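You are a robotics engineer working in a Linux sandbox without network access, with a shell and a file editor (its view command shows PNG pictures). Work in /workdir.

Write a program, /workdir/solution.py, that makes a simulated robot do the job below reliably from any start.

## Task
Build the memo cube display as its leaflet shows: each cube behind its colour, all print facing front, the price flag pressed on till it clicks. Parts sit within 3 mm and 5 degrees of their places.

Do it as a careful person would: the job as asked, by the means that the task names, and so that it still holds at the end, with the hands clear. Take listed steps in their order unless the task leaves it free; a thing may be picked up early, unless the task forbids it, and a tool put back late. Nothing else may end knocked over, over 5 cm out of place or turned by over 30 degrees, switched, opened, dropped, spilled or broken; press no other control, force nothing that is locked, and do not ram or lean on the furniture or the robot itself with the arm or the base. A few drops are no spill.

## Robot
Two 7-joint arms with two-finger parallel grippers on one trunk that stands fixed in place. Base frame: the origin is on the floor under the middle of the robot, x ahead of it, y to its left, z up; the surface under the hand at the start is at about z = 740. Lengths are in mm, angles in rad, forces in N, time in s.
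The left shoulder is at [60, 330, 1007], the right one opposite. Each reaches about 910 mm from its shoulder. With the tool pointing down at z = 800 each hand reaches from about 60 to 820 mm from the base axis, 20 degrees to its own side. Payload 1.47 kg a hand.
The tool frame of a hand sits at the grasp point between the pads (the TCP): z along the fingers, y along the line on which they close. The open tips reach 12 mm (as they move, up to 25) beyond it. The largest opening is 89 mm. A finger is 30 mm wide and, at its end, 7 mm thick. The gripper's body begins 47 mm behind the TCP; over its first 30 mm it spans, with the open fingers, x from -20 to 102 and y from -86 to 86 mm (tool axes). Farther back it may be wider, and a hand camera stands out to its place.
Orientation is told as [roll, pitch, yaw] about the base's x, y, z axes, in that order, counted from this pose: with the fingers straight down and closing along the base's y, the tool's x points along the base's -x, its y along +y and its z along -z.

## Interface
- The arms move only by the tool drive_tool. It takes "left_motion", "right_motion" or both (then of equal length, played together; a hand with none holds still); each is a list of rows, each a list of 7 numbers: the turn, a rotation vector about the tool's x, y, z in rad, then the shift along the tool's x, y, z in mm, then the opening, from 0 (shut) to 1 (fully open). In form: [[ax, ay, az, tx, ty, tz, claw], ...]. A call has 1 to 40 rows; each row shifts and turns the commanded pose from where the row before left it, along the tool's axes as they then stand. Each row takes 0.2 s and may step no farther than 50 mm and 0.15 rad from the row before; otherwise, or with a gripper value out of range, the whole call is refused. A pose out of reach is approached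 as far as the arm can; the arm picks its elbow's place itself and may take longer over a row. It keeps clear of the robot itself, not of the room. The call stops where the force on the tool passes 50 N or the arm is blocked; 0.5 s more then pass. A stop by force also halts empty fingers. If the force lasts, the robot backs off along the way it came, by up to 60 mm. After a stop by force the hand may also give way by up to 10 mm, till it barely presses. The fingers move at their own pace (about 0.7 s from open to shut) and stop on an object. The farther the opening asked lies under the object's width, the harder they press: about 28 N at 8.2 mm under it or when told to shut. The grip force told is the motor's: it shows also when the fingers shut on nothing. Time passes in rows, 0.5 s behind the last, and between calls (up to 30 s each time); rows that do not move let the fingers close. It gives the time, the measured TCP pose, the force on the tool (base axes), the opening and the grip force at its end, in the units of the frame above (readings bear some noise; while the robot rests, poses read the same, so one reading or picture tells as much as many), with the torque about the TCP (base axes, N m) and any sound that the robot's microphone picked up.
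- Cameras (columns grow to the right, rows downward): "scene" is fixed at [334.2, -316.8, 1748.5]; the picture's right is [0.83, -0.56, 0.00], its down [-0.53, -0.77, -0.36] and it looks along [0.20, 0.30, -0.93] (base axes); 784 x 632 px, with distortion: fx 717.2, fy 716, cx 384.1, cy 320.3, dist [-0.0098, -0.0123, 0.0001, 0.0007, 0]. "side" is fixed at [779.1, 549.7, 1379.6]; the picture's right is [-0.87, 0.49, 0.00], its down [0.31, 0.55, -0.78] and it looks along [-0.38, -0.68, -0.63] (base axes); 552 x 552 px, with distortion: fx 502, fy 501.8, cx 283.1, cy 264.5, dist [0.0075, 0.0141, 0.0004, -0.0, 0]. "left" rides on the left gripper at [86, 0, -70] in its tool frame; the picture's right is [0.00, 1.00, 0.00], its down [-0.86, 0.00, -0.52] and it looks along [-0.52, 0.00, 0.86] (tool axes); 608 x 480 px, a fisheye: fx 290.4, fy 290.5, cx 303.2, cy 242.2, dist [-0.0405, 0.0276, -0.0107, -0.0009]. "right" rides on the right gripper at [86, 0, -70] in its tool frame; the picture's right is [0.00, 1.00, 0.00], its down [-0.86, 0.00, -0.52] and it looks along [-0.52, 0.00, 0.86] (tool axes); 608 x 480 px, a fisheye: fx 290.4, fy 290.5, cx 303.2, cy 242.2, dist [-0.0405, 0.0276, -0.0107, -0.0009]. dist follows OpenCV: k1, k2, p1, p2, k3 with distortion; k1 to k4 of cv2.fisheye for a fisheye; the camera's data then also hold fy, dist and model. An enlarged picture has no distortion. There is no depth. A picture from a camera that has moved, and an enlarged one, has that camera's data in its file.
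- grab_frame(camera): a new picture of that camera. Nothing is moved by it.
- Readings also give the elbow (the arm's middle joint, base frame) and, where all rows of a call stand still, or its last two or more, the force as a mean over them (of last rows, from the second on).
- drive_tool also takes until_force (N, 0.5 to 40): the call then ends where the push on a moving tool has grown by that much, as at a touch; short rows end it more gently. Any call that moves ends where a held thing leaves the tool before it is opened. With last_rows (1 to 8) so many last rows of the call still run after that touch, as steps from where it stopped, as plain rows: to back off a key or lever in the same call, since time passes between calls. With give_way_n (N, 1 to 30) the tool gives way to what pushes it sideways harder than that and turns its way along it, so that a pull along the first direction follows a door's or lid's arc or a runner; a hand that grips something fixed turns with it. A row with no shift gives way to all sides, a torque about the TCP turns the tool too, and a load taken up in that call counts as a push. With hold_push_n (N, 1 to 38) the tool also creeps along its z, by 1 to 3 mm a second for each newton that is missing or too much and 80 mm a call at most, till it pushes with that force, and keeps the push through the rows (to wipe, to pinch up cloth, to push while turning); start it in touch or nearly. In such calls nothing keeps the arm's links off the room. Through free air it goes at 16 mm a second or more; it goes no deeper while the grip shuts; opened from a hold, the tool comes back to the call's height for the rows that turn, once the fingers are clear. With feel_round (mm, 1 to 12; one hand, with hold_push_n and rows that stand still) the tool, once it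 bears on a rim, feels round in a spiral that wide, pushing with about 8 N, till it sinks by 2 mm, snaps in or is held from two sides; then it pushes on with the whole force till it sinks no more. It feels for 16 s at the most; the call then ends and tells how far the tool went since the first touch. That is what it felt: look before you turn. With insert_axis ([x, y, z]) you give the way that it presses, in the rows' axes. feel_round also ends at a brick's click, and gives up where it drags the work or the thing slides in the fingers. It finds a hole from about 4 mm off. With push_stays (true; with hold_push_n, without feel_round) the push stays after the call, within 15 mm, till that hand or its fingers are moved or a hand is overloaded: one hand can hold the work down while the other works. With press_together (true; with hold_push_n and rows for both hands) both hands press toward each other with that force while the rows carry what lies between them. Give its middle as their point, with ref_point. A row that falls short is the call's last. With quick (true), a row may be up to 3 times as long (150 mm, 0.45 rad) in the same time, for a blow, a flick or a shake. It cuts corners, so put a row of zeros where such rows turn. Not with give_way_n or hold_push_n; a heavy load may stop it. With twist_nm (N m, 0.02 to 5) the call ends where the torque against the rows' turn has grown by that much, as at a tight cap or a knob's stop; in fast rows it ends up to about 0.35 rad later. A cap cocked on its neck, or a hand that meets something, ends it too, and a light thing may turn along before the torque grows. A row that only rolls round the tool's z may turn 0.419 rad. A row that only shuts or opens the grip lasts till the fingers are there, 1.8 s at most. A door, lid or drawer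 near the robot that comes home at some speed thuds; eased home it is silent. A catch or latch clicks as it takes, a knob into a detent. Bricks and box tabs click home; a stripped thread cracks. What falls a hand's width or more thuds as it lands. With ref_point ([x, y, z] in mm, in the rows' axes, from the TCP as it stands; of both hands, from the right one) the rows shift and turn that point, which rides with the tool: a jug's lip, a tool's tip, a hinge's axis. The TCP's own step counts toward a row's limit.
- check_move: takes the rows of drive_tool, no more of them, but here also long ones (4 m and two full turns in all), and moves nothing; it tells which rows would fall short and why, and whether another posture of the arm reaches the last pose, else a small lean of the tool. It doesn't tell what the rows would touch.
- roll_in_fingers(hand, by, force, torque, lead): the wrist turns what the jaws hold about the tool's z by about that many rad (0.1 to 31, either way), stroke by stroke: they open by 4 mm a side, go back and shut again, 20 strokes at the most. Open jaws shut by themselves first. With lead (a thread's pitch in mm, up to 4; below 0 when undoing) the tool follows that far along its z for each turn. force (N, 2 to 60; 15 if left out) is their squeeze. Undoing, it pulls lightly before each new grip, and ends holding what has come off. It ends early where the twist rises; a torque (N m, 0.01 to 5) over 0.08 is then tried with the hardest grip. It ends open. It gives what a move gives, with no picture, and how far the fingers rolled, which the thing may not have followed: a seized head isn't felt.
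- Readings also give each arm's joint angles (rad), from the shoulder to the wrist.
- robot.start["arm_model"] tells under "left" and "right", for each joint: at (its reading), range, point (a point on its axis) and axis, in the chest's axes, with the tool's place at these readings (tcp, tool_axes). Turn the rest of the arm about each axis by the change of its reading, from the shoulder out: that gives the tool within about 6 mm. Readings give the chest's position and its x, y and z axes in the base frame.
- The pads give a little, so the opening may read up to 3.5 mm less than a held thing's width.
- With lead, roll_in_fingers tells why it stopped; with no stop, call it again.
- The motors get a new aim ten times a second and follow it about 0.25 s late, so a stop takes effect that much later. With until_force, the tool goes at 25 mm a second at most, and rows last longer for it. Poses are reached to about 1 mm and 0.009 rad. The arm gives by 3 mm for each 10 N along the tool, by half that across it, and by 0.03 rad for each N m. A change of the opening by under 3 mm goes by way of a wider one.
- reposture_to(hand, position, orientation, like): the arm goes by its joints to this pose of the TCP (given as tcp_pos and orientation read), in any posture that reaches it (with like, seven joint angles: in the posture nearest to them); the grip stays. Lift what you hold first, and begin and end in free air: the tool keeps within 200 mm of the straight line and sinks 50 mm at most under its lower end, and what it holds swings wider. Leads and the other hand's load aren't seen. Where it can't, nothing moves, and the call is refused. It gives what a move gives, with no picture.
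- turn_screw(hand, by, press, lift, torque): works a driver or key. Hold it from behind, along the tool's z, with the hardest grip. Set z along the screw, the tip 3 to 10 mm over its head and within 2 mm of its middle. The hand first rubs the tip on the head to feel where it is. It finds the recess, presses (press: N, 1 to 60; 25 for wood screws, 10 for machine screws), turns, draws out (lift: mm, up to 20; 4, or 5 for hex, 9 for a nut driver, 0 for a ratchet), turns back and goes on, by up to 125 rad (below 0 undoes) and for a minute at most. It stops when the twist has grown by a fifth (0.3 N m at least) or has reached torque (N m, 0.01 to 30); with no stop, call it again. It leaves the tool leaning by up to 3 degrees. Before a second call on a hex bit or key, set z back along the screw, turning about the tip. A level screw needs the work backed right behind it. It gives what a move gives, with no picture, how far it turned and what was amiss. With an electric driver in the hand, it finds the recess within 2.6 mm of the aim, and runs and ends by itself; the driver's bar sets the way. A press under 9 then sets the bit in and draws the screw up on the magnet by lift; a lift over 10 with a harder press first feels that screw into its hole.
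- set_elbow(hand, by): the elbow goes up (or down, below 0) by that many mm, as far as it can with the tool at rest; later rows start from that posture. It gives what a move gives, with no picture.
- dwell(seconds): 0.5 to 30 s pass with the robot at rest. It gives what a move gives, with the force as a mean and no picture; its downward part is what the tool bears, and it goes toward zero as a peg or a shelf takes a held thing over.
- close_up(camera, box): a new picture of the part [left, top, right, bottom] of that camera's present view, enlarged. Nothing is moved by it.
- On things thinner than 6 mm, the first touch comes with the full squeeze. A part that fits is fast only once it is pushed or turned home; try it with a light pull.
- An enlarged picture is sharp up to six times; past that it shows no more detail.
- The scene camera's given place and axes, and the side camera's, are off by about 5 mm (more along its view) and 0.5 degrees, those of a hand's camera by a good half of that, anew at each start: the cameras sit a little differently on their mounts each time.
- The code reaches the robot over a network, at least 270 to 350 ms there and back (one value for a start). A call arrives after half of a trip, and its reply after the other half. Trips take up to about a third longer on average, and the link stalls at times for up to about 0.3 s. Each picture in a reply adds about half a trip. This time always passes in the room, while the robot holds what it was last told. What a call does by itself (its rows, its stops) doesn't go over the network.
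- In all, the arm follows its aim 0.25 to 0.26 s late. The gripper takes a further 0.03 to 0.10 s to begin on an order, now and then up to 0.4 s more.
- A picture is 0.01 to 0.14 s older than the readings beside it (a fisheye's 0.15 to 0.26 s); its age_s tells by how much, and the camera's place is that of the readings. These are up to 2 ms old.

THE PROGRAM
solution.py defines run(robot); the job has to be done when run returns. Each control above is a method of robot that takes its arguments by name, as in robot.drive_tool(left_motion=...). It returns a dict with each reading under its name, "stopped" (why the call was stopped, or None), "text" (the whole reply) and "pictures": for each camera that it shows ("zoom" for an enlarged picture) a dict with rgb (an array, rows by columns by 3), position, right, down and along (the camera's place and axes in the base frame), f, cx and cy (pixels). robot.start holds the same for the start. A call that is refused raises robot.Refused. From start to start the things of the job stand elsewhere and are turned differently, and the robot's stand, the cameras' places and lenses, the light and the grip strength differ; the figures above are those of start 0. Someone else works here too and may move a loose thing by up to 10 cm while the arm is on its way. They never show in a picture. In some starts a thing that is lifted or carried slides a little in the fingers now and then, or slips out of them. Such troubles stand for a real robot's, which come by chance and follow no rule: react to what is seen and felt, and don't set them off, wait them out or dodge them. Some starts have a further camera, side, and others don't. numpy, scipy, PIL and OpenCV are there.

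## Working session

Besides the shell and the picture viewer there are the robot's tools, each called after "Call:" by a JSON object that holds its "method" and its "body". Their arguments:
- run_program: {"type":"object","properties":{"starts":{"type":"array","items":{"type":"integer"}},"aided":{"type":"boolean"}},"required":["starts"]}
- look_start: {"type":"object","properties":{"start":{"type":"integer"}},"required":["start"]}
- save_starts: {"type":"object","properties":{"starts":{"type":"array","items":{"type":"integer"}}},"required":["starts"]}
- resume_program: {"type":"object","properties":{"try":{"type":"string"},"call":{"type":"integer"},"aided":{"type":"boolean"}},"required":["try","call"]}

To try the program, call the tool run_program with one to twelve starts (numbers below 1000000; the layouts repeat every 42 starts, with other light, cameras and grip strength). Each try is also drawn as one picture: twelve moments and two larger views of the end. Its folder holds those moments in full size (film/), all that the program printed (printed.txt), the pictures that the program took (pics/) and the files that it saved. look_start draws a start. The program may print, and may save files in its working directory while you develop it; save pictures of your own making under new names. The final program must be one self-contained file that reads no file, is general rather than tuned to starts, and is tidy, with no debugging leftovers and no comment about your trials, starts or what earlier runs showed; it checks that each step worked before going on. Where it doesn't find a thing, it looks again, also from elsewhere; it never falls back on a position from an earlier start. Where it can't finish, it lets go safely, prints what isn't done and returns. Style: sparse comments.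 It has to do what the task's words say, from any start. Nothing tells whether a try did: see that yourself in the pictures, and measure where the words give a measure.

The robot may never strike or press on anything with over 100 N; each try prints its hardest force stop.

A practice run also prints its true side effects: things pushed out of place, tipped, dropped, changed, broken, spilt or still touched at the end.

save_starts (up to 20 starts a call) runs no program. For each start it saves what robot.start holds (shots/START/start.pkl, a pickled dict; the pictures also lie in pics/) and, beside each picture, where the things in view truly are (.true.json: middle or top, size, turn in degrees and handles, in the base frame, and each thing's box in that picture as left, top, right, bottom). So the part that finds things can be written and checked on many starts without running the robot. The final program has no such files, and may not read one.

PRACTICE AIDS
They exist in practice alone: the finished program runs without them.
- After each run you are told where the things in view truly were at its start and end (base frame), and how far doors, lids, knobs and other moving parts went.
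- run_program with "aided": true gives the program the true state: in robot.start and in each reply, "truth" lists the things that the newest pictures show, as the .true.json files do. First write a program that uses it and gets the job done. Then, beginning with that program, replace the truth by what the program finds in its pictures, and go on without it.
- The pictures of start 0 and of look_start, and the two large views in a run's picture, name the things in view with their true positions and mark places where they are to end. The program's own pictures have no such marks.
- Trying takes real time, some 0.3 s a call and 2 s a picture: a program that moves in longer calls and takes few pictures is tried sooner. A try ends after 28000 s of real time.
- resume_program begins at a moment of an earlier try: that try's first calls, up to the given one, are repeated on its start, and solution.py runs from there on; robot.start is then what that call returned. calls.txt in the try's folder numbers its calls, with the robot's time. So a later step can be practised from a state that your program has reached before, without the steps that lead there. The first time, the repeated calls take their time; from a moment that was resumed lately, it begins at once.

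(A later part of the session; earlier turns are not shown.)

```bash
cd /workdir && sed -n 280,545p src/50_job.py; cat dev/dbg.py; cat dev/ed.py; cat dev/lg
```

```text
                return watcher
        dbg('NO POST')

    def views_of_base(self, arm, watcher, shape, T):
        """Measures the base afresh; gives pictures of it and of the part at T that agree on its place."""
        points = np.vstack([apply(self.base, BASE.corners), apply(T, shape.corners)])
        views = [self.rig.zoom(arm.side, points)]
        self.base = self.base_in(views[0], [(shape, T)], 3)
        if watcher:
            view = self.rig.zoom(watcher.side, points, 18)
            with contextlib.suppress(Trouble):
                view.stated = self.base @ inv(self.base_in(view, [(shape, T)], 1)) @ view.stated
                views.append(view)
        return views


# ---------------------------------------------------------------- the job

class Job(Bench):
    def crowding(self, tool, width, things, unknown=True):
        """A penalty for how near the hand comes to the other things."""
        hand = hand_shape(round(width))
        points = apply(tool, np.vstack([hand.skin, hand.points[::2]]))
        points = points[points[:, 2] < 900]
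        away = points[:, 2] - TABLE + 5
        for shape, T in things:
            local = apply(inv(T), points)
            near = ((local > shape.low - 9) & (local < shape.high + 9)).all(1)
            if near.any():
                away[near] = np.minimum(away[near], shape.depths(local[near]).min(1) + 1)
        doubt = np.clip(7 - self.space.room(points), 0, 9) if unknown and len(points) else 0
        return np.sum(np.clip(9 - away, 0, 9) ** 3 / 400 + 3 * (away < 0.5) + doubt ** 3 / 600)

    def choose(self, shape, T, goal=None):
        """The best way to take the part from T (and to the goal): its cost, the arm and the grip."""
        options = [(np.inf, None, None)]
        for arm, (cost, hold) in itertools.product((self.left, self.right), grips(shape)):
            tools = [U @ hold for U in (T, goal) if U is not None]
            if (goal is None or abs(hold[1, 1]) > 0.9) and min(arm.spare_reach(raised(U, 50)) for U in tools) > 3:
                cost += sum(map(arm.strain, tools)) + (arm is not self.nearest(T[:3, 3]))
                cost += self.crowding(tools[0], shape.thickness + 10, self.known(T))
                if goal is not None:
                    cost += self.crowding(raised(tools[1], 20 * (shape is FENCE)), shape.thickness + 8, self.display()[1:], False)
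                options.append((cost, arm, hold))
        options.sort(key=lambda option: option[0])
        if options[0][0] > 20 and options[0][1]: dbg('crowded', [(round(c), round(self.crowding(T @ h, shape.thickness + 10, self.known(T))), round(self.crowding(T @ h, shape.thickness + 10, self.known(T), False)), h[0, 3].round()) for c, a, h in options[:8] if a])
        dbg('options', [(round(c, 1), a.side[0], h[:3, 3].round().tolist(), round(heading(h), 1)) for c, a, h in options[:3] if a])
        return options[0]

    def pick(self, arm, shape, T, hold):
        """Grips the part and lifts it; gives its pose in the hand."""
        self.forget(T)
        arm.opening = shape.thickness + 10
        arm.travel(arm.within_reach(raised(T @ hold, 85)))
        T = self.check(arm, shape, T)
        T = T if shape in HOLDERS else level(T)
        tool, up = T @ hold, T[:3, 2]
        arm.settle(shift(*up * (shape.high[2] - hold[2, 3] + 36)) @ tool, [(0, 0, 20)])
        if not arm.line(shift(*up * (up @ (tool - arm.pose)[:3, 3])) @ arm.aim, 3.0, until_force=4):
            raise Trouble(f'the hand met something on its way to the {shape.name}')
        self.check(arm, shape, T)
        arm.grip(max(0.0, shape.thickness - 12))
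        dbg('grip', arm.width, arm.reading('grasp_force'), arm.reading('ft_force'), delta(tool, arm.pose))
        if abs(arm.width - shape.thickness + 0.3) > 1.5 + shape.thickness / 20:
            arm.grip(shape.thickness + 10)
            raise Trouble(f'the {shape.name} is not in the fingers')
        held = inv(hold)
        held[[0, 2], 3] = (inv(arm.pose) @ T)[[0, 2], 3]
        arm.load, self.origin = shape, T
        arm.line(shift(*up * 25) @ arm.aim, 5.0)
        return held

    def in_hand(self, arm, shape, held, views):
        """How the part lies in the hand now; the views are those of the other hand."""
        T, others = arm.pose @ held, self.display()
        frame, slack = T @ shift(*apply(inv(held), (0, 0, 15))), np.array([0.01, 0.01, 0.01, 0.01, 0.01, 0.01])
        if views or is_cube(shape):
            slack[::2] = 4
        if shape is not HEADER:
            slack[1::2] = 1, 0.5, 1
            views = [self.rig.zoom(arm.side, apply(T, shape.corners), 8), *views]
            T = search(shape, T, views[:1], (0, 1.4, 0, 0, 0, 0.7), frame=frame)
        if slack[0] > 1:
            T = search(shape, T, views[-1:], (12, 0, 12, 0, 14, 0), others, frame)
        T, support = fit(shape, T, views, slack, others, frame)
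        dbg('in hand', round(support, 2), delta(arm.pose @ held, T), err(self.rig, shape, T))
        for view in views: dump(view, 'held', shape, T)
        return inv(arm.pose) @ T

    def insert(self, arm, shape, held, goal):
        """Takes the part through its gates, lifting it and trying beside where it meets a rim."""
        side, half = -1 if shape is DIVIDER else np.sign(held[0, 0]), shape.high[0]
        ends = np.array([(side * half, 0, 0), (-side * half, 0, 0)])

        def tool(inward, lead_y, trail_y, lead_z, trail_z):
            slant = np.array([0, trail_z - lead_z, lead_y - trail_y]) * side / (2 * half)
            return goal @ pose((-side * inward, (lead_y + trail_y) / 2, (lead_z + trail_z) / 2), slant) @ inv(held)

        first = tool(GATES[shape][0][0], 0, 0, *np.add(GATES[shape][0][1], 2))
        arm.settle(first, apply(held, ends[:1]))
        fix, offset = arm.aim @ inv(first), np.zeros(3)
        for inward, before, after, force, one, two in GATES[shape]:
            for a, b in PECKS:
                aside = offset + a * one + b * two
                start, end = (fix @ tool(aside[0] + inward, *aside[1:], *heights) for heights in (before, after))
                arm.follow([at_least(arm.aim, start[2, 3]), start, start])
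                count = int(np.subtract(before, after).max() / (2 if before[0] > 15 > after[0] else 1))
                stopped = arm.drive([between(start, end, (i + 1) / count) for i in range(count)], until_force=force)
                heights = apply(inv(goal) @ arm.pose @ held, ends)[:, 2]
                dbg('  peck', (a, b), (apply(inv(goal) @ arm.pose @ held, ends) - ends).round(1).tolist(), bool(stopped), arm.reading('ft_force') @ goal[:3, :3], arm.reading('ft_torque') @ goal[:3, :3], sound(self.rig))
                if after[0] < 0 and not stopped:
                    raise Trouble(f'the {shape.name} met no seat')
                if not stopped or (heights < np.maximum(after, 0) + 2.2).all():
                    offset = aside
                    break
            else:
                raise Trouble(f'the {shape.name} did not go in')

    def release(self, arm):
        shape, arm.load = arm.load, None
        arm.grip(shape.thickness + 8)
        arm.line(raised(arm.aim, 70), 20.0)

    def set_down(self, arm, held, T):
        """Lowers what the arm holds to T, till it touches, and lets go."""
        arm.travel(raised(T @ inv(held), 25))
        arm.line(raised(arm.aim, -32), 2.0, until_force=4)
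        self.release(arm)

    def press(self, arm, point, yaw):
        """Presses on a spot with the shut fingers; tells how far above it they stopped."""
        tool = min((tool_at(point, yaw + d) @ shift(z=-fingertip(0)) for d in (0, PI)), key=arm.strain)
        arm.opening = 0.0
        arm.travel(raised(tool, 32), tool[2, 3] + 60)
        arm.line(raised(tool, -3), 2.0, until_force=8)
        over = arm.pose[2, 3] - tool[2, 3]
        dbg('press', round(over, 1), arm.reading('ft_force'))
        arm.line(raised(arm.aim, 60))
        return over

    def carry(self, arm, shape, held, goal):
        """Takes the held part to the goal, just over what stands on the way."""
        start, floor = arm.aim @ held, TABLE + 75
        stops = np.array([(min(T[0, 3], x), T[1, 3], floor) for T in (start, goal) for x in (540, np.inf)])
        way = np.linspace(stops[:, None], stops, 8).reshape(-1, 3)
        for other, T in self.known():
            skin = apply(T, other.skin)
            if norm(skin[:, None, :2] - way[:, :2]).min() < shape.radius + 30:
                floor = max(floor, skin[:, 2].max() + 14)
        if self.space.room(way).min() < 30:
            floor = max(floor, TABLE + 140)
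        dbg('carry', round(floor))
        arm.travel(arm.within_reach(goal @ inv(held)), 0 if apart(start, goal)[0] < 70 else floor + inv(held)[2, 3])

    def carry_in(self, arm, shape, held, seat):
        """Brings the held part over its seat, measures both and fits it in; gives the hand that watched."""
        above, watcher = seat @ shift(z=GATES[shape][0][1][0] + (40 if shape is FENCE else 24)), None
        for _ in range(3):
            try:
                self.carry(arm, shape, held, self.base @ above)
                watcher = watcher or (None if is_cube(shape) else self.post(arm, arm.pose @ held))
                try:
                    views = self.views_of_base(arm, watcher, shape, arm.pose @ held)
                except Trouble:
                    watcher = None
                    self.spot_base()
                    raise
                held = self.in_hand(arm, shape, held, views[1:])
                goal = self.base @ seat
                if shape is FLAG:
                    board, others = self.display()[-1][1], self.display()[:-1] + [(FLAG, arm.pose @ held)]
                    U = search(HEADER, board, views, (2, 0, 0, 5, 0, 0), others)
                    U, support = fit(HEADER, U, views, (1, 0.5, 0.5, 4, 0.3, 0.5), others)
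                    dbg('board', round(support, 2), delta(board, U))
                    for view in views: dump(view, 'board', HEADER, U)
                    goal = U @ inv(board) @ goal
                self.insert(arm, shape, held, goal)
                return watcher
            except Trouble as trouble:
                if not arm.load:
                    raise
                print(trouble)
                dbg('TROUBLE', trouble)
        self.set_down(arm, held, self.origin)
        raise Trouble(f'the {shape.name} was put back')

    def relay(self, shape, T, goal):
        """Moves a cube to a free spot from which it can be taken to its bay."""
        _, arm, hold = self.choose(shape, T)
        if arm is None:
            raise Trouble(f'no hand can take the {shape.name}')
        spots = grid(range(330, 640, 15), range(-330, 330, 15), [TABLE]).reshape(-1, 3)
        room = np.minimum(FreeSpace([self.overview()], []).room(spots), 90)
        tools = [shift(*spot - T[:3, 3]) @ T @ hold for spot in spots]
        reach = np.array([min(a.spare_reach(raised(tool, 60)) for a in (self.left, self.right)) for tool in tools])
        spot = spots[np.argmax(room + np.minimum(reach, 30) - norm(spots - goal[:3, 3]) / 50)]
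        dbg('relay', spot)
        place = shift(*spot - T[:3, 3]) @ level(T)
        self.set_down(arm, self.pick(self.use(arm), shape, T, hold), place)
        self.loose.append((shape, place))

    def mount(self, shape, seat):
        dbg('====', shape.name, round(self.rig.readings['time_s']))
        T = self.inspect(shape, self.seek(shape))
        cost, arm, hold = self.choose(shape, T, self.base @ seat)
        if is_cube(shape) and cost > 30:
            self.relay(shape, T, self.base @ seat)
            T = self.inspect(shape, self.seek(shape))
            cost, arm, hold = self.choose(shape, T, self.base @ seat)
        if arm is None:
            raise Trouble(f'no hand can take the {shape.name}')
        self.use(arm)
        watcher = self.carry_in(arm, shape, self.pick(arm, shape, T, hold), seat)
        self.release(arm)
        if shape is FENCE:
            self.press(arm, apply(self.base @ seat, (BAYS[1], 0, 24)), yaw_of(self.base))
        views = self.views_of_base(arm, watcher, shape, self.base @ seat)
        T = search(shape, self.base @ seat, views, (0, 0, 8, 4, 4, 0), self.display())
        T, support = fit(shape, T, views, (1, 1, 3, 3, 3, 1), self.display())
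        dbg('placed', round(support, 2), delta(self.base @ seat, T), err(self.rig, shape, T))
        for view in views: dump(view, 'after', shape, T)
        self.add(shape, seat)

    def recover(self):
        self.loose = []
        for arm in (self.left, self.right):
            arm.line(at_least(arm.aim, HIGH - 40), 20.0)
        for arm in (self.left, self.right, self.left):
            with contextlib.suppress(Trouble):
                arm.park()

    def step(self, shape, seat):
        for _ in range(4):
            try:
                return self.mount(shape, seat)
            except Trouble as trouble:
                print(trouble)
                dbg('TROUBLE', trouble)
                self.recover()
                if 'not found' in str(trouble): break
        raise Trouble(f'the {shape.name} is not in place')

    def build(self):
        self.prepare()
        for x in (-PITCH, 0, PITCH):
            self.step(DIVIDER, pose((x, np.mean(SLOT_Y), SLOT_FLOOR), (0, 0, -PI / 2)))
        self.step(FENCE, shift(0, FENCE_Y, FLOOR))
        for colour, x in zip(self.order, BAYS):
            self.step(CUBES[colour], shift(x, (FENCE_Y + 1.5 + BACK_Y) / 2, FLOOR))
        self.step(HEADER, shift(0, HEADER_Y, FLOOR))
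        self.step(FLAG, shift(TAB_X, HEADER_Y, FLOOR + HEADER_TOP))
        self.overview()


def run(robot):
    job = Job(Rig(robot))
    try:
        job.build()
    except Trouble as trouble:
        print('not finished:', trouble)


# ---- development only
import pickle, time
_n = [0]
_log = []
def dbg(*a, quiet=False):
    line = ' '.join(str(x) for x in a).replace('np.float64', '').replace('np.float32', '')
    if not _log: np.set_printoptions(precision=2, suppress=True, linewidth=200)
    _log.append(line)
    if LIVE:
        with open('log.txt', 'a') as f: f.write(f'[{_calls[0]}] ' + line + '\n')
    elif not quiet: print(line)
LIVE = False
_calls = [0]
def dump(view, name, shape=None, T=None):
    if not LIVE: return
    _n[0] += 1
    pickle.dump({'rgb': view.rgb, 'camera': view.camera.name, 'stated': view.stated, 'focal': view.focal, 'centre': view.centre, 'model': view.model,
                 'dist': view.dist, 'mount': view.camera.mount, 'wood': view.camera.wood, 'shape': shape and shape.name, 'T': T,
                 'blockers': [(s.name, round(2 * abs(s.pieces[0][:, 1]).min()), U, g) for s, U, g in view.blockers]}, open(f'v{_calls[0]:03d}_{_n[0]:03d}_{name}.pkl', 'wb'))
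def delta(A, B):
    D = inv(A) @ B
    return f'{D[:3, 3].round(2)} {np.degrees(rotvec(D)).round(2)}'
_NAMES = {'base': 'display base', 'divider': 'divider', 'fence': 'front fence', 'header': 'header board', 'flag': 'price flag'}
def err(rig, shape, T):
    ts = [t for t in rig.readings.get('truth') or () if t['name'] == _NAMES.get(shape.name, 'memo cube')]
    c = apply(T, shape.middle)
    if not ts: return f'at {c.round().tolist()} {np.degrees(yaw_of(T)):.0f}'
    t = min(ts, key=lambda t: norm(np.array(t['centre']) - c))
    a = np.degrees(wrap(yaw_of(T) - np.radians(t['yaw'] - (90 if shape is DIVIDER else 0))))
    return f"err {(c - t['centre']).round(1).tolist()} {a:.0f} tilt {t['tilt']}"
_call = Rig.call
_spent = {}
def _counted(self, name, **k):
    _calls[0] += 1
    t = time.time()
    try:
        return _call(self, name, **k)
    finally:
        n, s = _spent.get(name, (0, 0)); _spent[name] = n + 1, s + time.time() - t
Rig.call = _counted
_run = run
def run(robot):
    global LIVE
    LIVE = True
    try:
        _run(robot)
    finally:
        print('calls', _calls[0], 'cpu', round(time.process_time()), {k: (n, round(t)) for k, (n, t) in _spent.items()})
def tail(rig):
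    return ' | '.join(l[:200] for l in rig.readings['text'].split('\n') if not l.startswith(('left', 'right', 'chest', 'time_s', 'truth')))
def sound(rig):
    return ' | '.join(l[:200] for l in rig.readings['text'].split('\n') if l.startswith('heard'))
def edit(path, *pairs):
    p='/workdir/src/'+path; s=open(p).read()
    for a,b in zip(pairs[::2],pairs[1::2]):
        assert s.count(a)==1, (s.count(a), a)
        s=s.replace(a,b)
    open(p,'w').write(s)
def swap(path, first, last, new):
    """replaces from `first` up to (not including) `last`"""
    p='/workdir/src/'+path; s=open(p).read()
    assert s.count(first)==1, (s.count(first), first)
    i=s.index(first); j=s.index(last,i+1) if last else len(s)
    open(p,'w').write(s[:i]+new+s[j:])
#!/bin/bash
grep -vE "settle|  at |survey|near |neighbour|elbow" /workdir/runs/$1/log.txt | cut -c1-${2:-210}
```

View /workdir/start0/pics/000_scene.png

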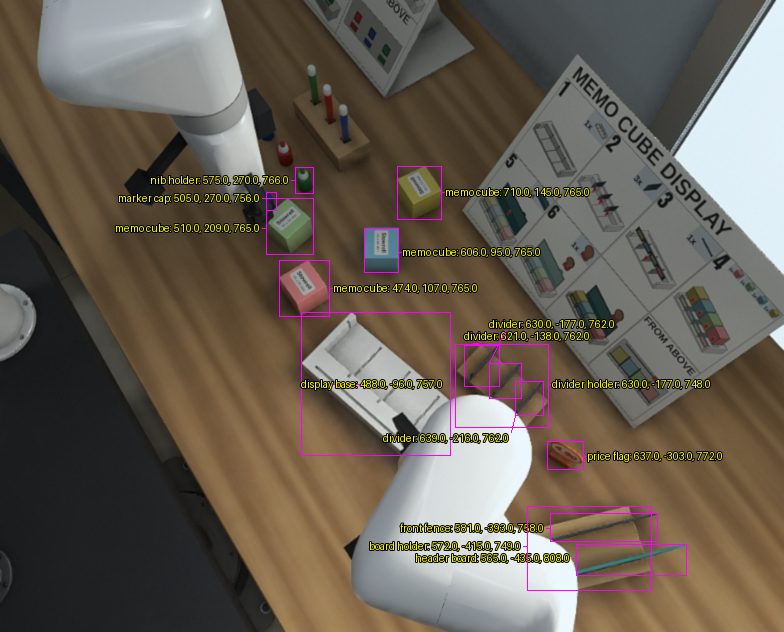

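```bash
cd /workdir && ls runs | tail -12; dev/lg 017_start1 200
```

```text
015_start5
015_start7
015_start9
016_start5
017_start0
017_start1
017_start2
017_start22
017_start31
017_start38
017_start5
017_start7
[5] spot base 0.94 err [4.6, -1.8, 3.1] 0 tilt 0
[16] cal right [465.7 -62.7 740.6] [ 0.13 -0.02 25.41] 0.96 [ 1.3 -1.4  0.7]
[28] cal left [464.4 -61.9 739.5] [ 0.04 -0.01 25.33] 0.91 [-2.3 -1.7  4.5]
[41] ==== divider 65
[43] travel short right [576.  54. 945.] ((6.0907317797101), (0.0020066976549816514)) 0.16 [ 0.21  0.72  0.68  1.24 -0.44  1.33  0.37] None
[49] facing divider [0.04 0.4 ]
[49] inspect divider 0.89 err [0.9, 0.8, 0.9] 0 tilt 0
[50] options [((3.3), 'r', [0.0, 0.0, 39.0], (-0.0)), ((4.7), 'l', [4.0, -0.0, 41.0], (3.1)), ((4.7), 'r', [4.0, 0.0, 41.0], (-0.0))]
[52] check 0.95 [ 0.37  0.18 -0.23] [-0.44  0.05 -0.4 ]
[58] check 1.0 [ 0.25  0.08 -0.28] [0.04 0.06 0.1 ]
[59] grip 2.7 25.3 [0.3 0.  0.3] [-1.11 -1.03  0.7 ] [-0.03  0.01 -0.27]
[60] carry 815
[61] post 1.9 [649. 133. 979.] -2.36 23
[63] travel short left [649. 133. 979.] ((6.770577468990529), (0.0026944135872050182)) 1.13 [-0.19  0.63  0.78  1.29 -0.44  1.39  1.35] None
[65] base right 0.91 0.91 [-0.08  0.16  0.06] [ 0.03 -0.01  0.  ]
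[66] base left 0.94 0.94 [ 0.09 -0.2  -0.07] [-0.    0.02 -0.06]
[67] in hand 0.67 [-0.25  0.34  0.33] [-0.12  0.37  0.06] err [0.5, 0.1, 0.5] 0 tilt 0
[72]   peck (0, 0) [[2.8, 0.2, 22.9], [2.8, 0.3, 22.9]] False [-0.23  0.44 -0.1 ] [0.03 0.01 0.02] 
[74]   peck (0, 0) [[0.0, 0.2, 6.1], [0.0, 0.3, 6.1]] False [ 0.59 -0.17 -0.7 ] [0.02 0.04 0.02] 
[76]   peck (0, 0) [[0.2, 0.4, 0.7], [0.2, 0.6, 0.7]] True [-0.13 -0.27  1.4 ] [-0.   -0.01 -0.02] 
[79] base right 0.95 0.95 [-0.11  0.14 -0.01] [0.01 0.   0.  ]
[80] base left 0.95 0.95 [ 0.18 -0.41 -0.01] [-0.02  0.04 -0.06]
[80] placed 0.86 [-0.23  0.42  0.01] [0.54 0.08 0.03] err [0.1, 0.0, 0.5] 0 tilt 0
[80] ==== divider 142
[88] facing divider [0.04 0.37]
[88] inspect divider 0.88 err [1.0, 0.3, 0.8] 0 tilt 0
[89] options [((1.8), 'r', [0.0, 0.0, 39.0], (3.1)), ((4.7), 'r', [4.0, -0.0, 41.0], (3.1)), ((7.5), 'r', [7.0, -0.0, 43.0], (3.1))]
[91] check 0.98 [ 0.23 -0.51 -0.1 ] [-0.13 -0.05 -0.24]
[97] check 0.99 [-0.21  0.21  0.03] [-0.08 -0.02 -0.05]
[98] grip 2.7 24.9 [-0.2  0.   0.1] [-0.77 -0.85 -0.55] [0.02 0.   0.19]
[99] carry 815
[100] post 2.6 [635.  93. 973.] -2.36 33
[102] base right 0.95 0.95 [ 0.07 -0.54 -0.08] [ 0.02 -0.01  0.06]
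[103] base left 0.98 0.97 [ 0.22  0.09 -0.17] [-0.03  0.02 -0.11]
[104] in hand 0.86 [ 0.42 -0.05  0.01] [ 0.22 -0.22 -0.17] err [-0.2, -0.4, 0.5] 0 tilt 0
[109]   peck (0, 0) [[1.3, 0.3, 22.0], [1.3, 0.1, 22.2]] False [-0.03 -0.98 -0.6 ] [0.01 0.02 0.01] 
[111]   peck (0, 0) [[0.3, 0.3, 12.7], [0.3, 0.3, 12.7]] True [ 0.16 -1.52 -0.3 ] [-0.01  0.    0.01] 
[113]   peck (0.8, 0) [[0.7, 0.1, 7.3], [0.7, 0.3, 7.3]] False [-0.28  0.58 -0.4 ] [-0.01 -0.    0.01] 
[115]   peck (0, 0) [[-0.7, 0.5, 0.1], [-0.7, 0.5, 0.3]] False [-0.08 -0.4   2.5 ] [-0.05 -0.11 -0.01] 
[115] TROUBLE the divider met no seat
[115] carry 815
[117] base right 0.97 0.96 [0.32 0.14 0.1 ] [ 0.03  0.   -0.02]
[118] base left 0.98 0.97 [ 0.22  0.03 -0.2 ] [-0.04  0.01 -0.09]
[119] in hand 0.87 [-0.25  0.12 -0.06] [ 0.04 -0.01 -0.04] err [0.1, 0.4, 0.2] -1 tilt 0
[122]   peck (0, 0) [[1.9, 0.4, 22.3], [1.9, 0.4, 22.5]] False [ 0.55 -0.48  0.6 ] [-0.03  0.03  0.08] 
[124]   peck (0, 0) [[-0.5, 0.4, 4.8], [-0.5, 0.7, 4.8]] False [ 0.35 -4.15  1.9 ] [-0.09  0.01  0.13] 
[126]   peck (0, 0) [[-0.5, 0.9, 1.5], [-0.5, 0.7, 1.7]] True [ 0.24 -2.99  0.8 ] [-0.08 -0.04 -0.04] 
[129] base right 0.98 0.98 [ 0.42 -0.06  0.04] [ 0.02  0.01 -0.02]
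[130] base left 0.97 0.96 [ 0.34  0.12 -0.24] [-0.05 -0.   -0.05]
[130] placed 0.89 [-0.87  0.33  0.08] [ 0.48 -0.01  0.08] err [-0.1, 0.4, 0.7] -0 tilt 0
[130] ==== divider 230
[137] facing divider [0.03 0.58]
[137] inspect divider 0.89 err [0.7, 0.3, 0.9] 0 tilt 0
[138] options [((0.9), 'r', [0.0, 0.0, 39.0], (3.1)), ((3.7), 'r', [4.0, -0.0, 41.0], (3.1)), ((6.1), 'r', [-4.0, 0.0, 41.0], (3.1))]
[140] check 0.96 [-0.1  -0.22  0.08] [ 0.18 -0.06 -0.29]
[144] check 1.0 [ 0.31 -0.02 -0.13] [-0.22 -0.05  0.1 ]
[145] grip 2.6 24.8 [-1.3 -0.5 -0.5] [-1.13 -0.44 -0.24] [-0.35 -0.15 -0.38]
[146] carry 818
[147] post 3.9 [641. 154. 971.] -2.09 34
[149] base right 0.92 0.96 [-0.04 -0.08 -0.1 ] [ 0.   -0.    0.01]
[150] base left 0.93 0.89 [ 0.1   0.26 -0.06] [-0.05 -0.   -0.08]
[151] in hand 0.94 [ 0.69 -0.21 -0.47] [ 0.1  -0.37  0.07] err [-0.4, -0.4, 0.4] 0 tilt 0
[155]   peck (0, 0) [[0.5, -0.6, 22.5], [0.5, -0.3, 22.4]] False [-0.64  2.63  1.1 ] [ 0.14  0.03 -0.09] 
[157]   peck (0, 0) [[0.7, -0.7, 5.8], [0.7, -0.3, 5.6]] False [0.02 1.21 0.1 ] [ 0.06  0.03 -0.06] 
[159]   peck (0, 0) [[-0.5, -0.5, 0.4], [-0.5, 0.0, 0.2]] True [-0.64  0.52  2.  ] [ 0.   -0.02  0.01] 
[162] base right 0.92 0.97 [ 0.04 -0.06 -0.21] [0.   0.02 0.01]
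[163] base left 0.95 0.9 [-0.06  0.19  0.02] [-0.06 -0.   -0.08]
[163] placed 0.89 [-0.57  0.4   0.2 ] [0.72 0.19 0.16] err [0.2, -0.2, 0.5] -0 tilt 0
[163] ==== fence 295
[171] facing fence [0.22 0.39]
[171] inspect fence 0.84 err [-0.0, 0.0, 0.4] 0 tilt 0
[171] patches (0, 1, 2, 3) [[0.17, 1.0, 0.59, 0.81], [0.77, 0.08, 0.35, 0.71], [0.25, 0.59, 0.18, 0.67], [0.78, 0.95, 0.8, 0.18]]
[172] options [((12.0), 'r', [-111.0, 0.0, 37.0], (3.1)), ((15.6), 'r', [-116.0, 0.0, 37.0], (3.1)), ((18.0), 'r', [-114.0, 0.0, 37.0], (3.1))]
[175] check 0.82 [-0.38  0.36  0.01] [-0.   -0.    0.12]
[178] check 0.89 [-0.02  0.01  0.  ] [-0.01 -0.   -0.07]
[179] grip 2.8 25.0 [ 0.2  0.2 -0.1] [-1.23  1.36 -0.33] [-0.11  0.08  0.23]
[180] carry 885
[181] post 1.2 [ 328.  166. 1042.] -1.05 33
[184] base right 0.97 0.97 [-0.    0.44  0.34] [-0.05 -0.01 -0.01]
[185] base left 0.94 0.91 [-0.18  0.25 -0.15] [-0.    0.01 -0.08]
[186] in hand 0.79 [ 0.14 -0.39  0.2 ] [-0.1   0.3  -0.03] err [0.7, -0.5, 0.8] 0 tilt 0
[190]   peck (0, 0) [[0.0, -0.7, 20.0], [0.2, -0.8, 29.8]] False [ 0.55 -0.7   0.5 ] [ 0.    0.01 -0.  ] 
[192]   peck (0, 0) [[0.3, -0.5, 15.1], [0.3, 0.0, 16.8]] False [-0.68  0.66  0.9 ] [ 0.   -0.01 -0.01] 
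[197] press -1.4 [-0.2 -0.5  0. ]
[199] base right 0.95 0.94 [ 0.15 -0.27 -0.18] [-0.01 -0.04 -0.05]
[200] base left 0.95 0.93 [-0.28  0.4  -0.03] [0.03 0.02 0.  ]
[200] placed 0.73 [-0.13 -0.4   0.43] [-1.4  -0.03  0.01] err [0.3, -0.1, 0.4] 0 tilt 0
[200] ==== yellow cube 365
[208] facing yellow cube [0.11 0.1  0.48 0.11]
[208] inspect yellow cube 0.96 err [0.3, -0.1, -0.1] 0 tilt 0
[209] options [((11.5), 'l', [0.0, 0.0, 51.0], (3.1)), ((14.2), 'l', [0.0, 0.0, 57.0], (3.1)), ((18.1), 'l', [0.0, 0.0, 62.0], (3.1))]
[211] check 0.99 [-0.49  0.19  0.01] [-0.01  0.31 -0.1 ]
[217] check 0.86 [ 0.54 -0.06  0.05] [-0.02 -0.14  0.  ]
[218] grip 50.6 27.6 [0.  0.8 0. ] [-0.28 -0.64 -0.96] [-0.11  0.   -0.05]
[219] carry 815
[221] base left 0.97 0.92 [-0.24  1.08 -0.06] [-0.04 -0.01  0.38]
[222] in hand 0.98 [ 0.71  0.66 -0.82] [ 0.16 -0.56  0.53] err [-0.4, -0.0, -0.1] -0 tilt 0
[228]   peck (0, 0) [[-0.3, -0.1, 26.9], [-0.3, -0.0, 26.9]] False [-0.28  0.58 -2.1 ] [ 0.   -0.01 -0.  ] 
[230]   peck (0, 0) [[-0.9, -0.3, 21.2], [-0.9, -0.2, 21.1]] False [ 0.31  0.41 -0.  ] [0.01 0.   0.06] 
[232]   peck (0, 0) [[-0.7, -1.2, -0.5], [-0.7, -1.1, -0.2]] True [-1.77  1.85  1.1 ] [0.06 0.01 0.03] 
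[235] base left 0.97 0.98 [-0.06 -0.65 -0.07] [ 0.01  0.09 -0.36]
[235] placed 0.89 [-0.26 -0.85 -0.64] [ 0.64  0.59 -0.11] err [0.1, 0.6, -0.8] 0 tilt 0
[235] ==== blue cube 427
[241] facing blue cube [0.11 0.09 0.45 0.11]
[241] inspect blue cube 0.98 err [0.5, 0.6, -0.3] 0 tilt 0
[242] options [((9.7), 'l', [-3.0, 0.0, 52.0], (-0.0)), ((17.0), 'l', [3.0, 0.0, 52.0], (-0.0)), ((17.7), 'l', [0.0, 0.0, 51.0], (-0.0))]
[244] check 0.86 [ 0.17 -0.28  0.21] [-0.03  0.5  -0.04]
[249] check 0.89 [0.72 0.08 0.27] [-0.01  0.36 -0.17]
[250] grip 50.9 28.2 [ 1.  -0.5  0.1] [-0.35 -0.42 -0.15] [ 0.02 -0.34  0.15]
[251] carry 880
[254] base left 0.91 0.89 [ 0.37 -0.3   0.16] [0.07 0.02 0.03]
[255] in hand 0.93 [ 1.51  0.07 -0.01] [-0.02  0.1   0.09] err [0.5, 0.2, -0.6] -0 tilt 0
[260]   peck (0, 0) [[0.1, -0.1, 24.5], [0.1, -0.2, 24.6]] False [ 0.26  0.32 -0.2 ] [0.   0.01 0.02] 
[262]   peck (0, 0) [[0.1, 0.5, 19.9], [0.1, 0.4, 20.0]] False [ 0.4   0.14 -1.6 ] [-0.    0.02  0.01] 
[264]   peck (0, 0) [[0.7, 0.2, -0.3], [0.7, -0.0, -0.1]] True [-0.09  0.04  0.3 ] [-0.03 -0.03  0.  ] 
[267] base left 0.91 0.9 [-0.36  0.04  0.07] [ 0.04  0.02 -0.03]
[267] placed 0.83 [-0.01  0.08 -0.28] [ 0.08 -0.34  0.04] err [-0.1, 0.2, -0.2] 0 tilt 0
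[267] ==== green cube 486
[273] facing green cube [0.11 0.1  0.49 0.11]
[273] inspect green cube 0.93 err [-0.5, 0.2, -0.5] -0 tilt 0
[274] options [((0.6), 'l', [0.0, 0.0, 51.0], (3.1)), ((1.5), 'l', [0.0, 0.0, 57.0], (3.1)), ((2.8), 'l', [0.0, 0.0, 62.0], (3.1))]
[275] travel short left [598. 129. 875.] ((6.344496283122392), (0.007284436991561324)) -1.2 [ 0.3   0.43  0.05  1.75 -0.03  0.97 -1.19] None
[277] check 0.9 [-0.04  0.25  0.38] [ 0.03  0.22 -0.07]
[281] check 0.82 [-0.05  0.04 -0.01] [-0.02 -0.2   0.18]
[282] grip 50.6 27.6 [-0.7  0.5  0.8] [ 0.09 -0.73 -0.08] [ 0.   0.  -0.1]
[283] carry 815
[285] base left 0.95 1.0 [-0.04 -0.24 -0.06] [ 0.02 -0.12  0.32]
[286] in hand 0.97 [-0.67 -0.13 -0.9 ] [-0.06  0.71  0.5 ] err [-0.6, -0.1, -0.8] 1 tilt 0
[291]   peck (0, 0) [[0.4, -0.3, 26.6], [0.4, -0.6, 26.5]] False [ 0.18 -0.09 -0.7 ] [0.01 0.   0.02] 
[293]   peck (0, 0) [[-0.3, -0.1, 20.7], [-0.3, -0.3, 20.6]] False [-0.5   0.35 -0.7 ] [-0.02 -0.   -0.02] 
[295]   peck (0, 0) [[0.3, 0.2, -0.8], [0.3, -0.0, -0.7]] False [-0.11  1.84  4.4 ] [ 0.06  0.17 -0.05] 
[295] TROUBLE the green cube met no seat
[295] carry 815
[297] base left 0.87 0.98 [ 0.23  0.21 -0.1 ] [ 0.03 -0.04 -0.33]
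[298] in hand 0.99 [ 0.93 -0.03  0.16] [ 0.04 -1.73 -0.26] err [0.1, -0.5, -0.5] 0 tilt 1
[304]   peck (0, 0) [[1.1, 0.8, 28.2], [1.1, 0.9, 28.1]] False [ 0.27  0.09 -1.  ] [-0.01  0.   -0.  ] 
[306]   peck (0, 0) [[-0.5, 0.1, 21.6], [-0.5, 0.2, 21.5]] False [ 0.01 -0.45 -1.1 ] [0.01 0.03 0.02] 
[308]   peck (0, 0) [[0.3, -1.3, -0.3], [0.3, -1.3, -0.7]] False [-1.59  1.32  4.1 ] [ 0.   -0.07  0.  ] 
[308] TROUBLE the green cube met no seat
[308] carry 815
[310] base left 0.95 0.99 [ 0.14  0.15 -0.03] [ 0.02 -0.05  0.02]
[311] in hand 0.98 [-0.32 -0.17 -0.03] [-0.1   1.69 -0.17] err [-0.4, -0.1, -0.4] 0 tilt 1
[317]   peck (0, 0) [[-1.1, 0.0, 25.8], [-1.1, -0.2, 25.8]] False [-0.44 -0.46 -0.6 ] [0.02 0.02 0.01] 
[319]   peck (0, 0) [[-0.7, 0.5, 19.7], [-0.7, 0.3, 19.6]] False [ 0.06 -0.81 -1.  ] [-0.09 -0.01 -0.03] 
[321]   peck (0, 0) [[0.7, -0.3, -0.7], [0.7, -0.5, -0.6]] False [-0.54  3.28  6.59] [ 0.07  0.19 -0.09] 
[321] TROUBLE the green cube met no seat
[325] TROUBLE the green cube was put back
[328] travel short left [ 300.  520. 1080.] ((6.033902189645153), (0.007143174626870779)) -2.62 [ 0.07 -0.69 -0.52  2.24 -0.31  1.53 -2.27] None
[330] ==== green cube 594
[341] facing green cube [0.11 0.1  0.49 0.11]
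[341] inspect green cube 0.95 err [-0.3, -0.2, -0.5] -0 tilt 0
[342] options [((0.7), 'l', [0.0, 0.0, 51.0], (3.1)), ((1.5), 'l', [0.0, 0.0, 57.0], (3.1)), ((2.8), 'l', [0.0, 0.0, 62.0], (3.1))]
[344] check 1.0 [-0.16 -0.07  0.1 ] [ 0.03  0.35 -0.13]
[348] check 0.9 [-0.21 -0.08  0.05] [-0.01  0.09  0.19]
[349] grip 50.8 27.7 [ 0.3 -0.5  0.3] [-0.96 -1.69 -0.66] [-0.11  0.23 -0.08]
[350] carry 880
[352] base left 0.94 0.98 [-0.2   0.46  0.26] [0.01 0.02 0.12]
[353] in hand 0.96 [-0.61  0.11  0.38] [0.05 0.93 0.02] err [-0.2, -0.1, -0.4] 0 tilt 0
[358]   peck (0, 0) [[0.3, 1.1, 24.0], [0.3, 1.0, 24.1]] False [-1.67  0.46 -0.9 ] [0.03 0.09 0.05] 
[360]   peck (0, 0) [[0.2, 0.5, 20.3], [0.2, 0.6, 20.5]] False [-1.25 -0.29 -0.5 ] [0.02 0.06 0.04] 
[362]   peck (0, 0) [[0.2, -0.4, 0.2], [0.2, -0.2, 0.6]] True [-1.84  0.1  -0.6 ] [-0.03  0.09  0.05] 
[365] base left 0.94 0.99 [ 0.21  0.12 -0.22] [0.02 0.05 0.07]
[365] placed 0.9 [ 0.46 -0.3  -0.4 ] [0.11 0.82 0.03] err [0.1, -0.1, -0.5] 1 tilt 0
[365] ==== pink cube 646
[371] facing pink cube [0.1  0.09 0.45 0.11]
[371] inspect pink cube 0.74 err [-0.5, 0.1, -0.9] -0 tilt 0
[372] options [((3.3), 'l', [3.0, -0.0, 52.0], (3.1)), ((4.3), 'r', [3.0, -0.0, 52.0], (3.1)), ((4.5), 'l', [3.0, -0.0, 58.0], (3.1))]
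[374] check 1.0 [-0.02  0.41  0.5 ] [ 0.45  0.46 -0.05]
[378] check 0.97 [-0.03  0.28  0.5 ] [-0.02 -0.24 -0.04]
[379] grip 50.9 28.2 [0.5 0.5 0.8] [-0.38  0.78  0.59] [ 0.24 -0.11  0.09]
[380] carry 815
[382] base left 0.97 0.96 [-0.1  -0.26 -0.12] [ 0.01 -0.02 -0.  ]
[383] in hand 1.0 [-0.99 -0.24 -0.14] [-0.17  0.79  0.06] err [-0.9, 0.2, -0.3] 0 tilt 0
[386]   peck (0, 0) [[0.3, -0.5, 26.3], [0.3, -0.7, 26.4]] False [ 0.41 -0.76 -1.1 ] [ 0.   -0.02 -0.03] 
[388]   peck (0, 0) [[-0.4, -0.6, 20.4], [-0.4, -0.9, 20.5]] False [0.13 0.05 0.2 ] [-0.01  0.03 -0.04] 
[390]   peck (0, 0) [[-0.6, -1.5, -0.5], [-0.6, -1.5, -0.2]] True [-1.88 -0.21 -0.6 ] [-0.02  0.12 -0.03] 
[393] base left 0.9 0.99 [-0.01  0.27  0.14] [ 0.04  0.04 -0.03]
[393] placed 0.96 [ 0.09 -1.15 -0.26] [-0.13  0.57  0.04] err [0.1, -0.1, -0.4] -0 tilt 0
[393] ==== header 693
[402] facing header [0.02 0.56]
[402] inspect header 0.8 err [-0.6, 0.2, 0.8] -0 tilt 4
[403] options [((0.0), 'r', [0.0, 0.0, 109.0], (3.1)), ((1.5), 'r', [0.0, 0.0, 109.0], (-0.0)), ((3.0), 'r', [-4.0, 0.0, 111.0], (3.1))]
[405] check 0.94 [ 0.13 -0.16 -0.02] [-0.15 -0.   -0.02]
[410] check 0.8 [-0.33 -0.39  0.05] [-0.05 -0.01  0.1 ]
[411] grip 2.8 24.1 [ 0.6 -0.1 -0.7] [-1.66  0.45 -0.83] [-0.03  0.15  0.27]
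[412] carry 880
[413] post 1.2 [ 291.  239. 1027.] -1.05 28
[416] base right 0.67 0.8 [0.73 0.34 0.07] [ 0.02  0.02 -0.04]
[417] base left 0.96 0.96 [-0.73  0.43 -0.11] [-0.   -0.    0.05]
[417] in hand 0.7 [ 0.68 -0.    0.05] [-0.   0.1 -0. ] err [0.9, 0.3, 0.6] -0 tilt 0
[423]   peck (0, 0) [[-0.6, -0.7, 20.7], [-0.5, -0.3, 26.7]] False [ 0.42 -0.75  0.4 ] [ 0.    0.03 -0.01] 
[425]   peck (0, 0) [[0.4, -0.7, 13.0], [0.5, -0.3, 20.4]] False [-3.44 -0.02  0.4 ] [0.03 0.22 0.03] 
[427]   peck (0, 0) [[0.8, -0.6, 0.1], [0.8, -0.6, 0.1]] True [-1.39  0.11  0.1 ] [-0.01  0.05  0.01] 
[430] base right 0.8 0.78 [-0.25 -0.36  0.03] [0.02 0.01 0.09]
[431] base left 0.94 0.87 [-0.48  0.68 -0.18] [-0.02  0.03 -0.06]
[431] placed 0.84 [ 0.35 -0.6   0.02] [-0.16 -0.02 -0.03] err [0.6, -0.4, 0.8] 1 tilt 0
[431] ==== flag 766
[440] facing flag [0.04 0.79]
[440] inspect flag 0.76 err [0.3, 0.1, 0.1] 0 tilt 0
[441] options [((0.1), 'r', [0.0, 0.0, 45.0], (3.1)), ((1.0), 'l', [0.0, 0.0, 45.0], (-0.0)), ((1.1), 'l', [0.0, 0.0, 45.0], (3.1))]
[443] check 0.79 [-0.19  0.13 -0.21] [0.84 0.12 0.15]
[447] check 0.91 [-0.5  -0.29 -0.39] [ 0.33 -0.07 -0.22]
[448] grip 2.3 24.6 [-0.5 -0.5 -0.7] [-0.5   0.96 -0.08] [0.17 0.   0.  ]
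[449] carry 890
[450] post 1.2 [ 352.  265. 1128.] -1.05 32
[453] base right 0.83 0.92 [ 0.08 -0.05 -0.01] [ 0.08  0.03 -0.01]
[454] base left 0.96 0.84 [ 0.06  0.68 -0.23] [-0.01  0.05 -0.14]
[455] in hand 0.85 [ 0.33 -0.43  0.49] [0.28 0.24 0.05] err [0.5, -0.0, 0.1] -0 tilt 0
[455] board 0.94 [ 0.32 -0.21 -0.17] [ 0.03 -0.08  0.06]
[461]   peck (0, 0) [[-1.0, 0.3, 6.6], [-1.0, 0.3, 6.6]] False [-0.63  0.53  0.8 ] [-0.    0.01  0.01] 
[463]   peck (0, 0) [[0.0, 0.5, 0.4], [0.0, 0.5, 0.4]] False [-6.64 -0.56 17.61] [-0.11  0.43 -0.01] heard: snap
[463] TROUBLE the flag met no seat
[463] carry 890
[464] travel short right [505.   4. 947.] ((11.894872276837463), (0.005137091247138057)) 0.15 [-2.04 -0.36  2.61  1.72  0.2   1.11  0.07] None
[466] base right 0.82 0.85 [ 0.12  0.05 -0.06] [0.14 0.04 0.  ]
[467] base left 0.7 0.94 [-0.12  0.92 -0.13] [-0.03 -0.11 -0.01]
[468] in hand 0.68 [0.21 0.18 0.33] [0.01 0.45 0.04] err [1.1, -0.8, 1.0] -0 tilt 0
[468] board 0.36 [-0.47 -0.43  0.02] [ 0.26 -0.02  0.27]
[474]   peck (0, 0) [[-0.8, 0.0, 2.7], [-0.8, 0.2, 2.6]] False [ 1.61  0.1  -0.4 ] [ 0.09 -0.18 -0.03] 
[476]   peck (0, 0) [[-0.1, -0.1, 0.5], [-0.1, -0.0, 0.4]] True [1.95 1.06 0.89] [ 0.1  -0.23 -0.01] 
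[479] base right 0.88 0.89 [-0.33 -0.12 -0.01] [ 0.07  0.04 -0.  ]
[480] base left 0.96 0.82 [0.29 1.3  0.11] [ 0.03 -0.19  0.02]
[480] placed 0.76 [-0.85 -0.47  0.24] [-0.15  0.35  0.14] err [1.1, 0.1, 0.4] -0 tilt 1
```

```bash
cd /workdir && grep -n -A60 "==== fence" runs/017_start2/log.txt | cut -c1-220 | head -120
```

```text
128:[150] ==== fence 269
129-[151]   at l [ 300.  520. 1080.] -2.75 [-0.36 -0.6  -0.21  2.23 -0.13  1.5  -2.47]
130-[152]   at r [ 602. -184.  945.] 0.25 [-2.06 -0.52  2.13  1.68  0.47  1.21 -0.28]
131-[155]   elbow -91 [-2.37 -0.37  2.54  1.7   0.23  1.15 -0.12]
132-[156]   at r [ 641. -350.  945.] -0.3 [-2.61 -0.48  2.43  1.58  0.33  1.21 -0.48]
133-[158] facing fence [0.19 0.42]
134-[158] inspect fence 0.94 err [0.1, 0.2, 0.8] 0 tilt 0
135-[158] patches (0, 1, 2, 3) [[0.14, 0.97, 0.57, 0.81], [0.8, 0.05, 0.37, 0.73], [0.29, 0.55, 0.14, 0.67], [0.78, 0.93, 0.79, 0.16]]
136-[158]   neighbour header 0.69 err [-0.5, 0.4, 1.6] -180 tilt 2
137-[159] crowded [(73, 65, 23, (101.0)), (76, 66, 14, (111.0)), (79, 69, 23, (106.0)), (83, 76, 15, (111.0)), (85, 84, 84, (28.0)), (85, 84, 84, (-28.0)), (93, 93, 93, (28.0)), (95, 95, 95, (-28.0))]
138-[159] options [((73.1), 'r', [101.0, -0.0, 38.0], (3.1)), ((76.4), 'r', [111.0, -0.0, 38.0], (3.1)), ((78.5), 'r', [106.0, -0.0, 38.0], (3.1))]
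139-[160]   at r [ 565. -349.  869.] 2.76 [-2.33 -0.29  2.22  2.11  0.45  0.82  2.53]
140-[161] check 0.84 [0.28 0.01 0.01] [ 0.12 -0.    0.02]
141-[162]   settle [ -7.6    3.48 -21.93] [37.  43.1 14.1]
142-[163]   settle [-11.85   6.7  -22.47] [47.3 60.7 20.3]
143-[164]   settle [-10.86   4.39 -22.65] [27.2 46.  14.1]
144-[166] TROUBLE the hand met something on its way to the fence
145-[169]   at r [ 300. -520. 1080.] -2.72 [-1.88  1.52  2.5   2.14 -0.93  2.27 -1.42]
146:[169] ==== fence 312
147-[171] survey scene yellow cube 0.94 0.84 err [0.6, -0.2, -0.0] 180 tilt 0
148-[172] survey scene blue cube 0.87 0.81 err [0.7, -0.7, -0.2] 180 tilt 0
149-[173] survey scene green cube 0.88 0.8 err [-0.1, 0.3, 0.0] 90 tilt 0
150-[174] survey scene pink cube 0.93 0.78 err [0.7, -0.1, -0.6] -180 tilt 0
151-[175] survey scene header 0.9 0.71 err [-0.2, -0.4, 0.0] -180 tilt 3
152-[176] survey scene flag 0.91 0.81 err [-0.3, -0.4, -0.3] -179 tilt 0
153-[177] survey scene fence 0.77 0.58 err [-7.7, 2.2, -0.0] -180 tilt 0
154-[178]   elbow 259 [-3.    0.75  2.62  2.26 -0.36  1.55 -2.2 ]
155-[179]   at r [ 595. -182.  945.] 0.1 [-2.4  -0.35  2.59  1.71  0.2   1.14 -0.1 ]
156-[182]   at r [ 634. -348.  945.] -0.3 [-2.61 -0.48  2.44  1.59  0.32  1.2  -0.47]
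157-[184] facing fence [0.24 0.42]
158-[184] inspect fence 0.87 err [-0.3, -0.4, 1.3] 0 tilt 0
159-[184] patches (0, 1, 2, 3) [[0.13, 0.97, 0.56, 0.81], [0.8, 0.05, 0.37, 0.73], [0.29, 0.55, 0.14, 0.68], [0.78, 0.94, 0.79, 0.17]]
160-[184]   neighbour header 0.75 err [0.4, 0.1, 0.3] -180 tilt 3
161-[185] crowded [(59, 47, 5, (111.0)), (71, 60, 1, (109.0)), (77, 67, 14, (104.0)), (80, 68, 0, (114.0)), (84, 78, 6, (109.0)), (84, 76, 0, (114.0)), (91, 81, 0, (106.0)), (93, 87, 1, (106.0))]
162-[185] options [((58.6), 'r', [111.0, -0.0, 38.0], (3.1)), ((71.0), 'r', [109.0, -0.0, 37.0], (3.1)), ((76.6), 'r', [104.0, -0.0, 37.0], (3.1))]
163-[186]   at r [ 555. -350.  870.] 2.8 [-2.34 -0.21  2.27  2.2   0.27  0.72  2.67]
164-[187] check 0.95 [ 0.67 -0.26  0.02] [-0.16 -0.01 -0.01]
165-[188]   settle [ 0.55 -2.1   1.22] [2.7 0.3 2.4]
166-[189]   settle [ 0.48 -0.84  0.52] [-4.1 -1.3 -3.3]
167-[190]   settle [ 0.68  0.38 -0.58] [-3.1 -1.1 -3.2]
168-[193] check 0.71 [-0.21  0.45  0.02] [-0.08 -0.02 -0.04]
169-[194] grip 3.0 24.8 [ 0.2 -0.9  0.2] [-0.03 -0.4   0.77] [-0.21  0.02 -0.16]
170-[195] carry 885
171-[196] travel short right [ 332. -201.  855.] ((6.830142161173735), (0.005777488260932182)) 2.11 [-2.13  0.55  2.48  2.85 -0.39  0.71  2.57] None
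172-[197]   at r [ 332. -201.  855.] 2.3 [-2.13  0.56  2.46  2.83 -0.4   0.74  2.56]
173-[197] post 2.7 [590. -36. 990.] -2.88 36
174-[198]   at l [590. -36. 990.] 0.9 [ 0.22  0.77  0.72  1.01 -0.49  1.51  1.08]
175-[199] base right 0.98 0.98 [ 0.34  0.05 -0.31] [-0.05 -0.03  0.07]
176-[200] base left 0.93 0.98 [ 0.22  0.42 -0.07] [0.02 0.03 0.08]
177-[201] in hand 0.59 [ 0.23 -0.03 -1.06] [-0.12 -0.4  -0.09] err [-0.4, -0.2, 0.4] -0 tilt 0
178-[202]   settle [-2.83  2.68 -2.24] [-1.6 -3.5  2.7]
179-[203]   settle [ 0.66  0.03 -0.04] [-0.2 -6.   2.4]
180-[205]   peck (0, 0) [[-0.7, -0.6, 21.8], [-0.5, 0.0, 31.5]] False [-0.24  0.45  0.  ] [ 0.01 -0.07  0.01] 
181-[207]   peck (0, 0) [[-0.4, -0.4, 17.5], [-0.4, -0.1, 17.6]] False [ 0.63 -0.02  0.2 ] [ 0.02 -0.03  0.01] 
182-[210]   elbow 108 [-2.47  0.54  2.85  2.82 -0.1   0.78  2.34]
183-[211]   at r [373. -68. 832.] -0.6 [-1.48 -0.03  2.18  2.44  0.04  0.68 -0.6 ]
184-[212] press -0.9 [-0.5  0.3  1.8]
185-[214] base right 0.98 0.98 [-0.14 -0.37  0.32] [-0.04  0.06 -0.11]
186-[215] base left 0.96 0.98 [ 0.23  0.96 -0.13] [0.05 0.03 0.12]
187-[215] placed 0.68 [-0.5  -0.31 -0.16] [-0.14 -0.03  0.08] err [-0.0, 0.9, 0.3] -0 tilt 0
188-[215] ==== yellow cube 388
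189-[216]   at r [ 300. -520. 1080.] -2.6 [-2.09  1.35  2.43  2.14 -0.83  2.09 -1.58]
190-[217] travel short left [703. 116. 945.] ((7.143884629163301), (0.008263647730139522)) -2.52 [-0.06  1.1   1.13  0.76 -0.94  1.65 -2.31] None
191-[218]   at l [703. 116. 945.] -2.46 [-0.12  1.07  1.15  0.85 -0.93  1.62 -2.29]
192-[221]   elbow -71 [ 0.14  0.85  0.36  0.89 -0.27  1.44 -2.49]
193-[222]   at l [637. 408. 945.] -3.0 [-0.41  0.41  0.34  1.58 -0.14  1.18 -2.97]
194-[224] facing yellow cube [0.09 0.08 0.37 0.09]
195-[224] inspect yellow cube 0.84 err [-0.1, -0.7, -0.2] -0 tilt 0
196-[225] options [((4.7), 'l', [3.0, 0.0, 52.0], (-0.0)), ((5.1), 'l', [3.0, -0.0, 52.0], (3.1)), ((5.7), 'l', [3.0, 0.0, 58.0], (-0.0))]
197-[226]   at l [666. 260. 877.] 0.39 [-0.29  0.5   0.5   1.74 -0.41  0.85  0.61]
198-[227] check 1.0 [ 0.58 -0.07  0.35] [ 0.32 -0.41 -0.19]
199-[228]   settle [ 2.43 -0.08  3.13] [-7.2  0.4 -2.5]
200-[229]   settle [-0.52  0.34  1.35] [ 2.6 -2.5  7.8]
201-[230]   settle [0.31 0.31 0.15] [ 2.8 -3.5 -3.2]
202-[232] check 0.97 [ 0.27  0.52 -0.6 ] [ 0.15 -0.39  0.13]
203-[233] grip 50.6 28.0 [ 0.8 -0.3 -1.2] [-0.03 -1.61 -1.06] [-0.08  0.   -0.2 ]
204-[234] carry 880
205-[235]   at l [414. -27. 861.] 2.26 [ 0.09  0.4   0.82  1.97 -0.49  1.03  2.43]
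206-[236] base left 0.94 0.91 [ 0.09  0.6  -0.22] [0.01 0.07 0.13]
```

```bash
cd /workdir && ls runs/017_start2 | grep -v pkl; sed -n 158,170p runs/017_start2/calls.txt | cut -c1-400; cat runs/017_start2/printed.txt | tail -20; ls runs/017_start2/v16*
```

```text
calls.txt
film
film.png
log.txt
pics
printed.txt
solution.py
158 284.7 s close_up
159 285.5 s grab_frame
160 293.1 s drive_tool
161 293.4 s close_up
162 295.6 s drive_tool
163 296.7 s drive_tool
164 297.7 s drive_tool
165 298.7 s drive_tool
166 300.0 s drive_tool
167 301.1 s drive_tool
168 302.7 s drive_tool
169 311.5 s drive_tool
170 311.8 s grab_frame
the hand met something on its way to the fence
the yellow cube did not go in
the flag met no seat
the flag did not go in
the flag met no seat
the right hand did not get to [568. -81. 810.]
the flag was not found
not finished: the flag is not in place
calls 579 cpu 40 {'drive_tool': (366, 788), 'set_elbow': (32, 42), 'grab_frame': (46, 82), 'close_up': (135, 227)}
runs/017_start2/v161_061_check.pkl
```

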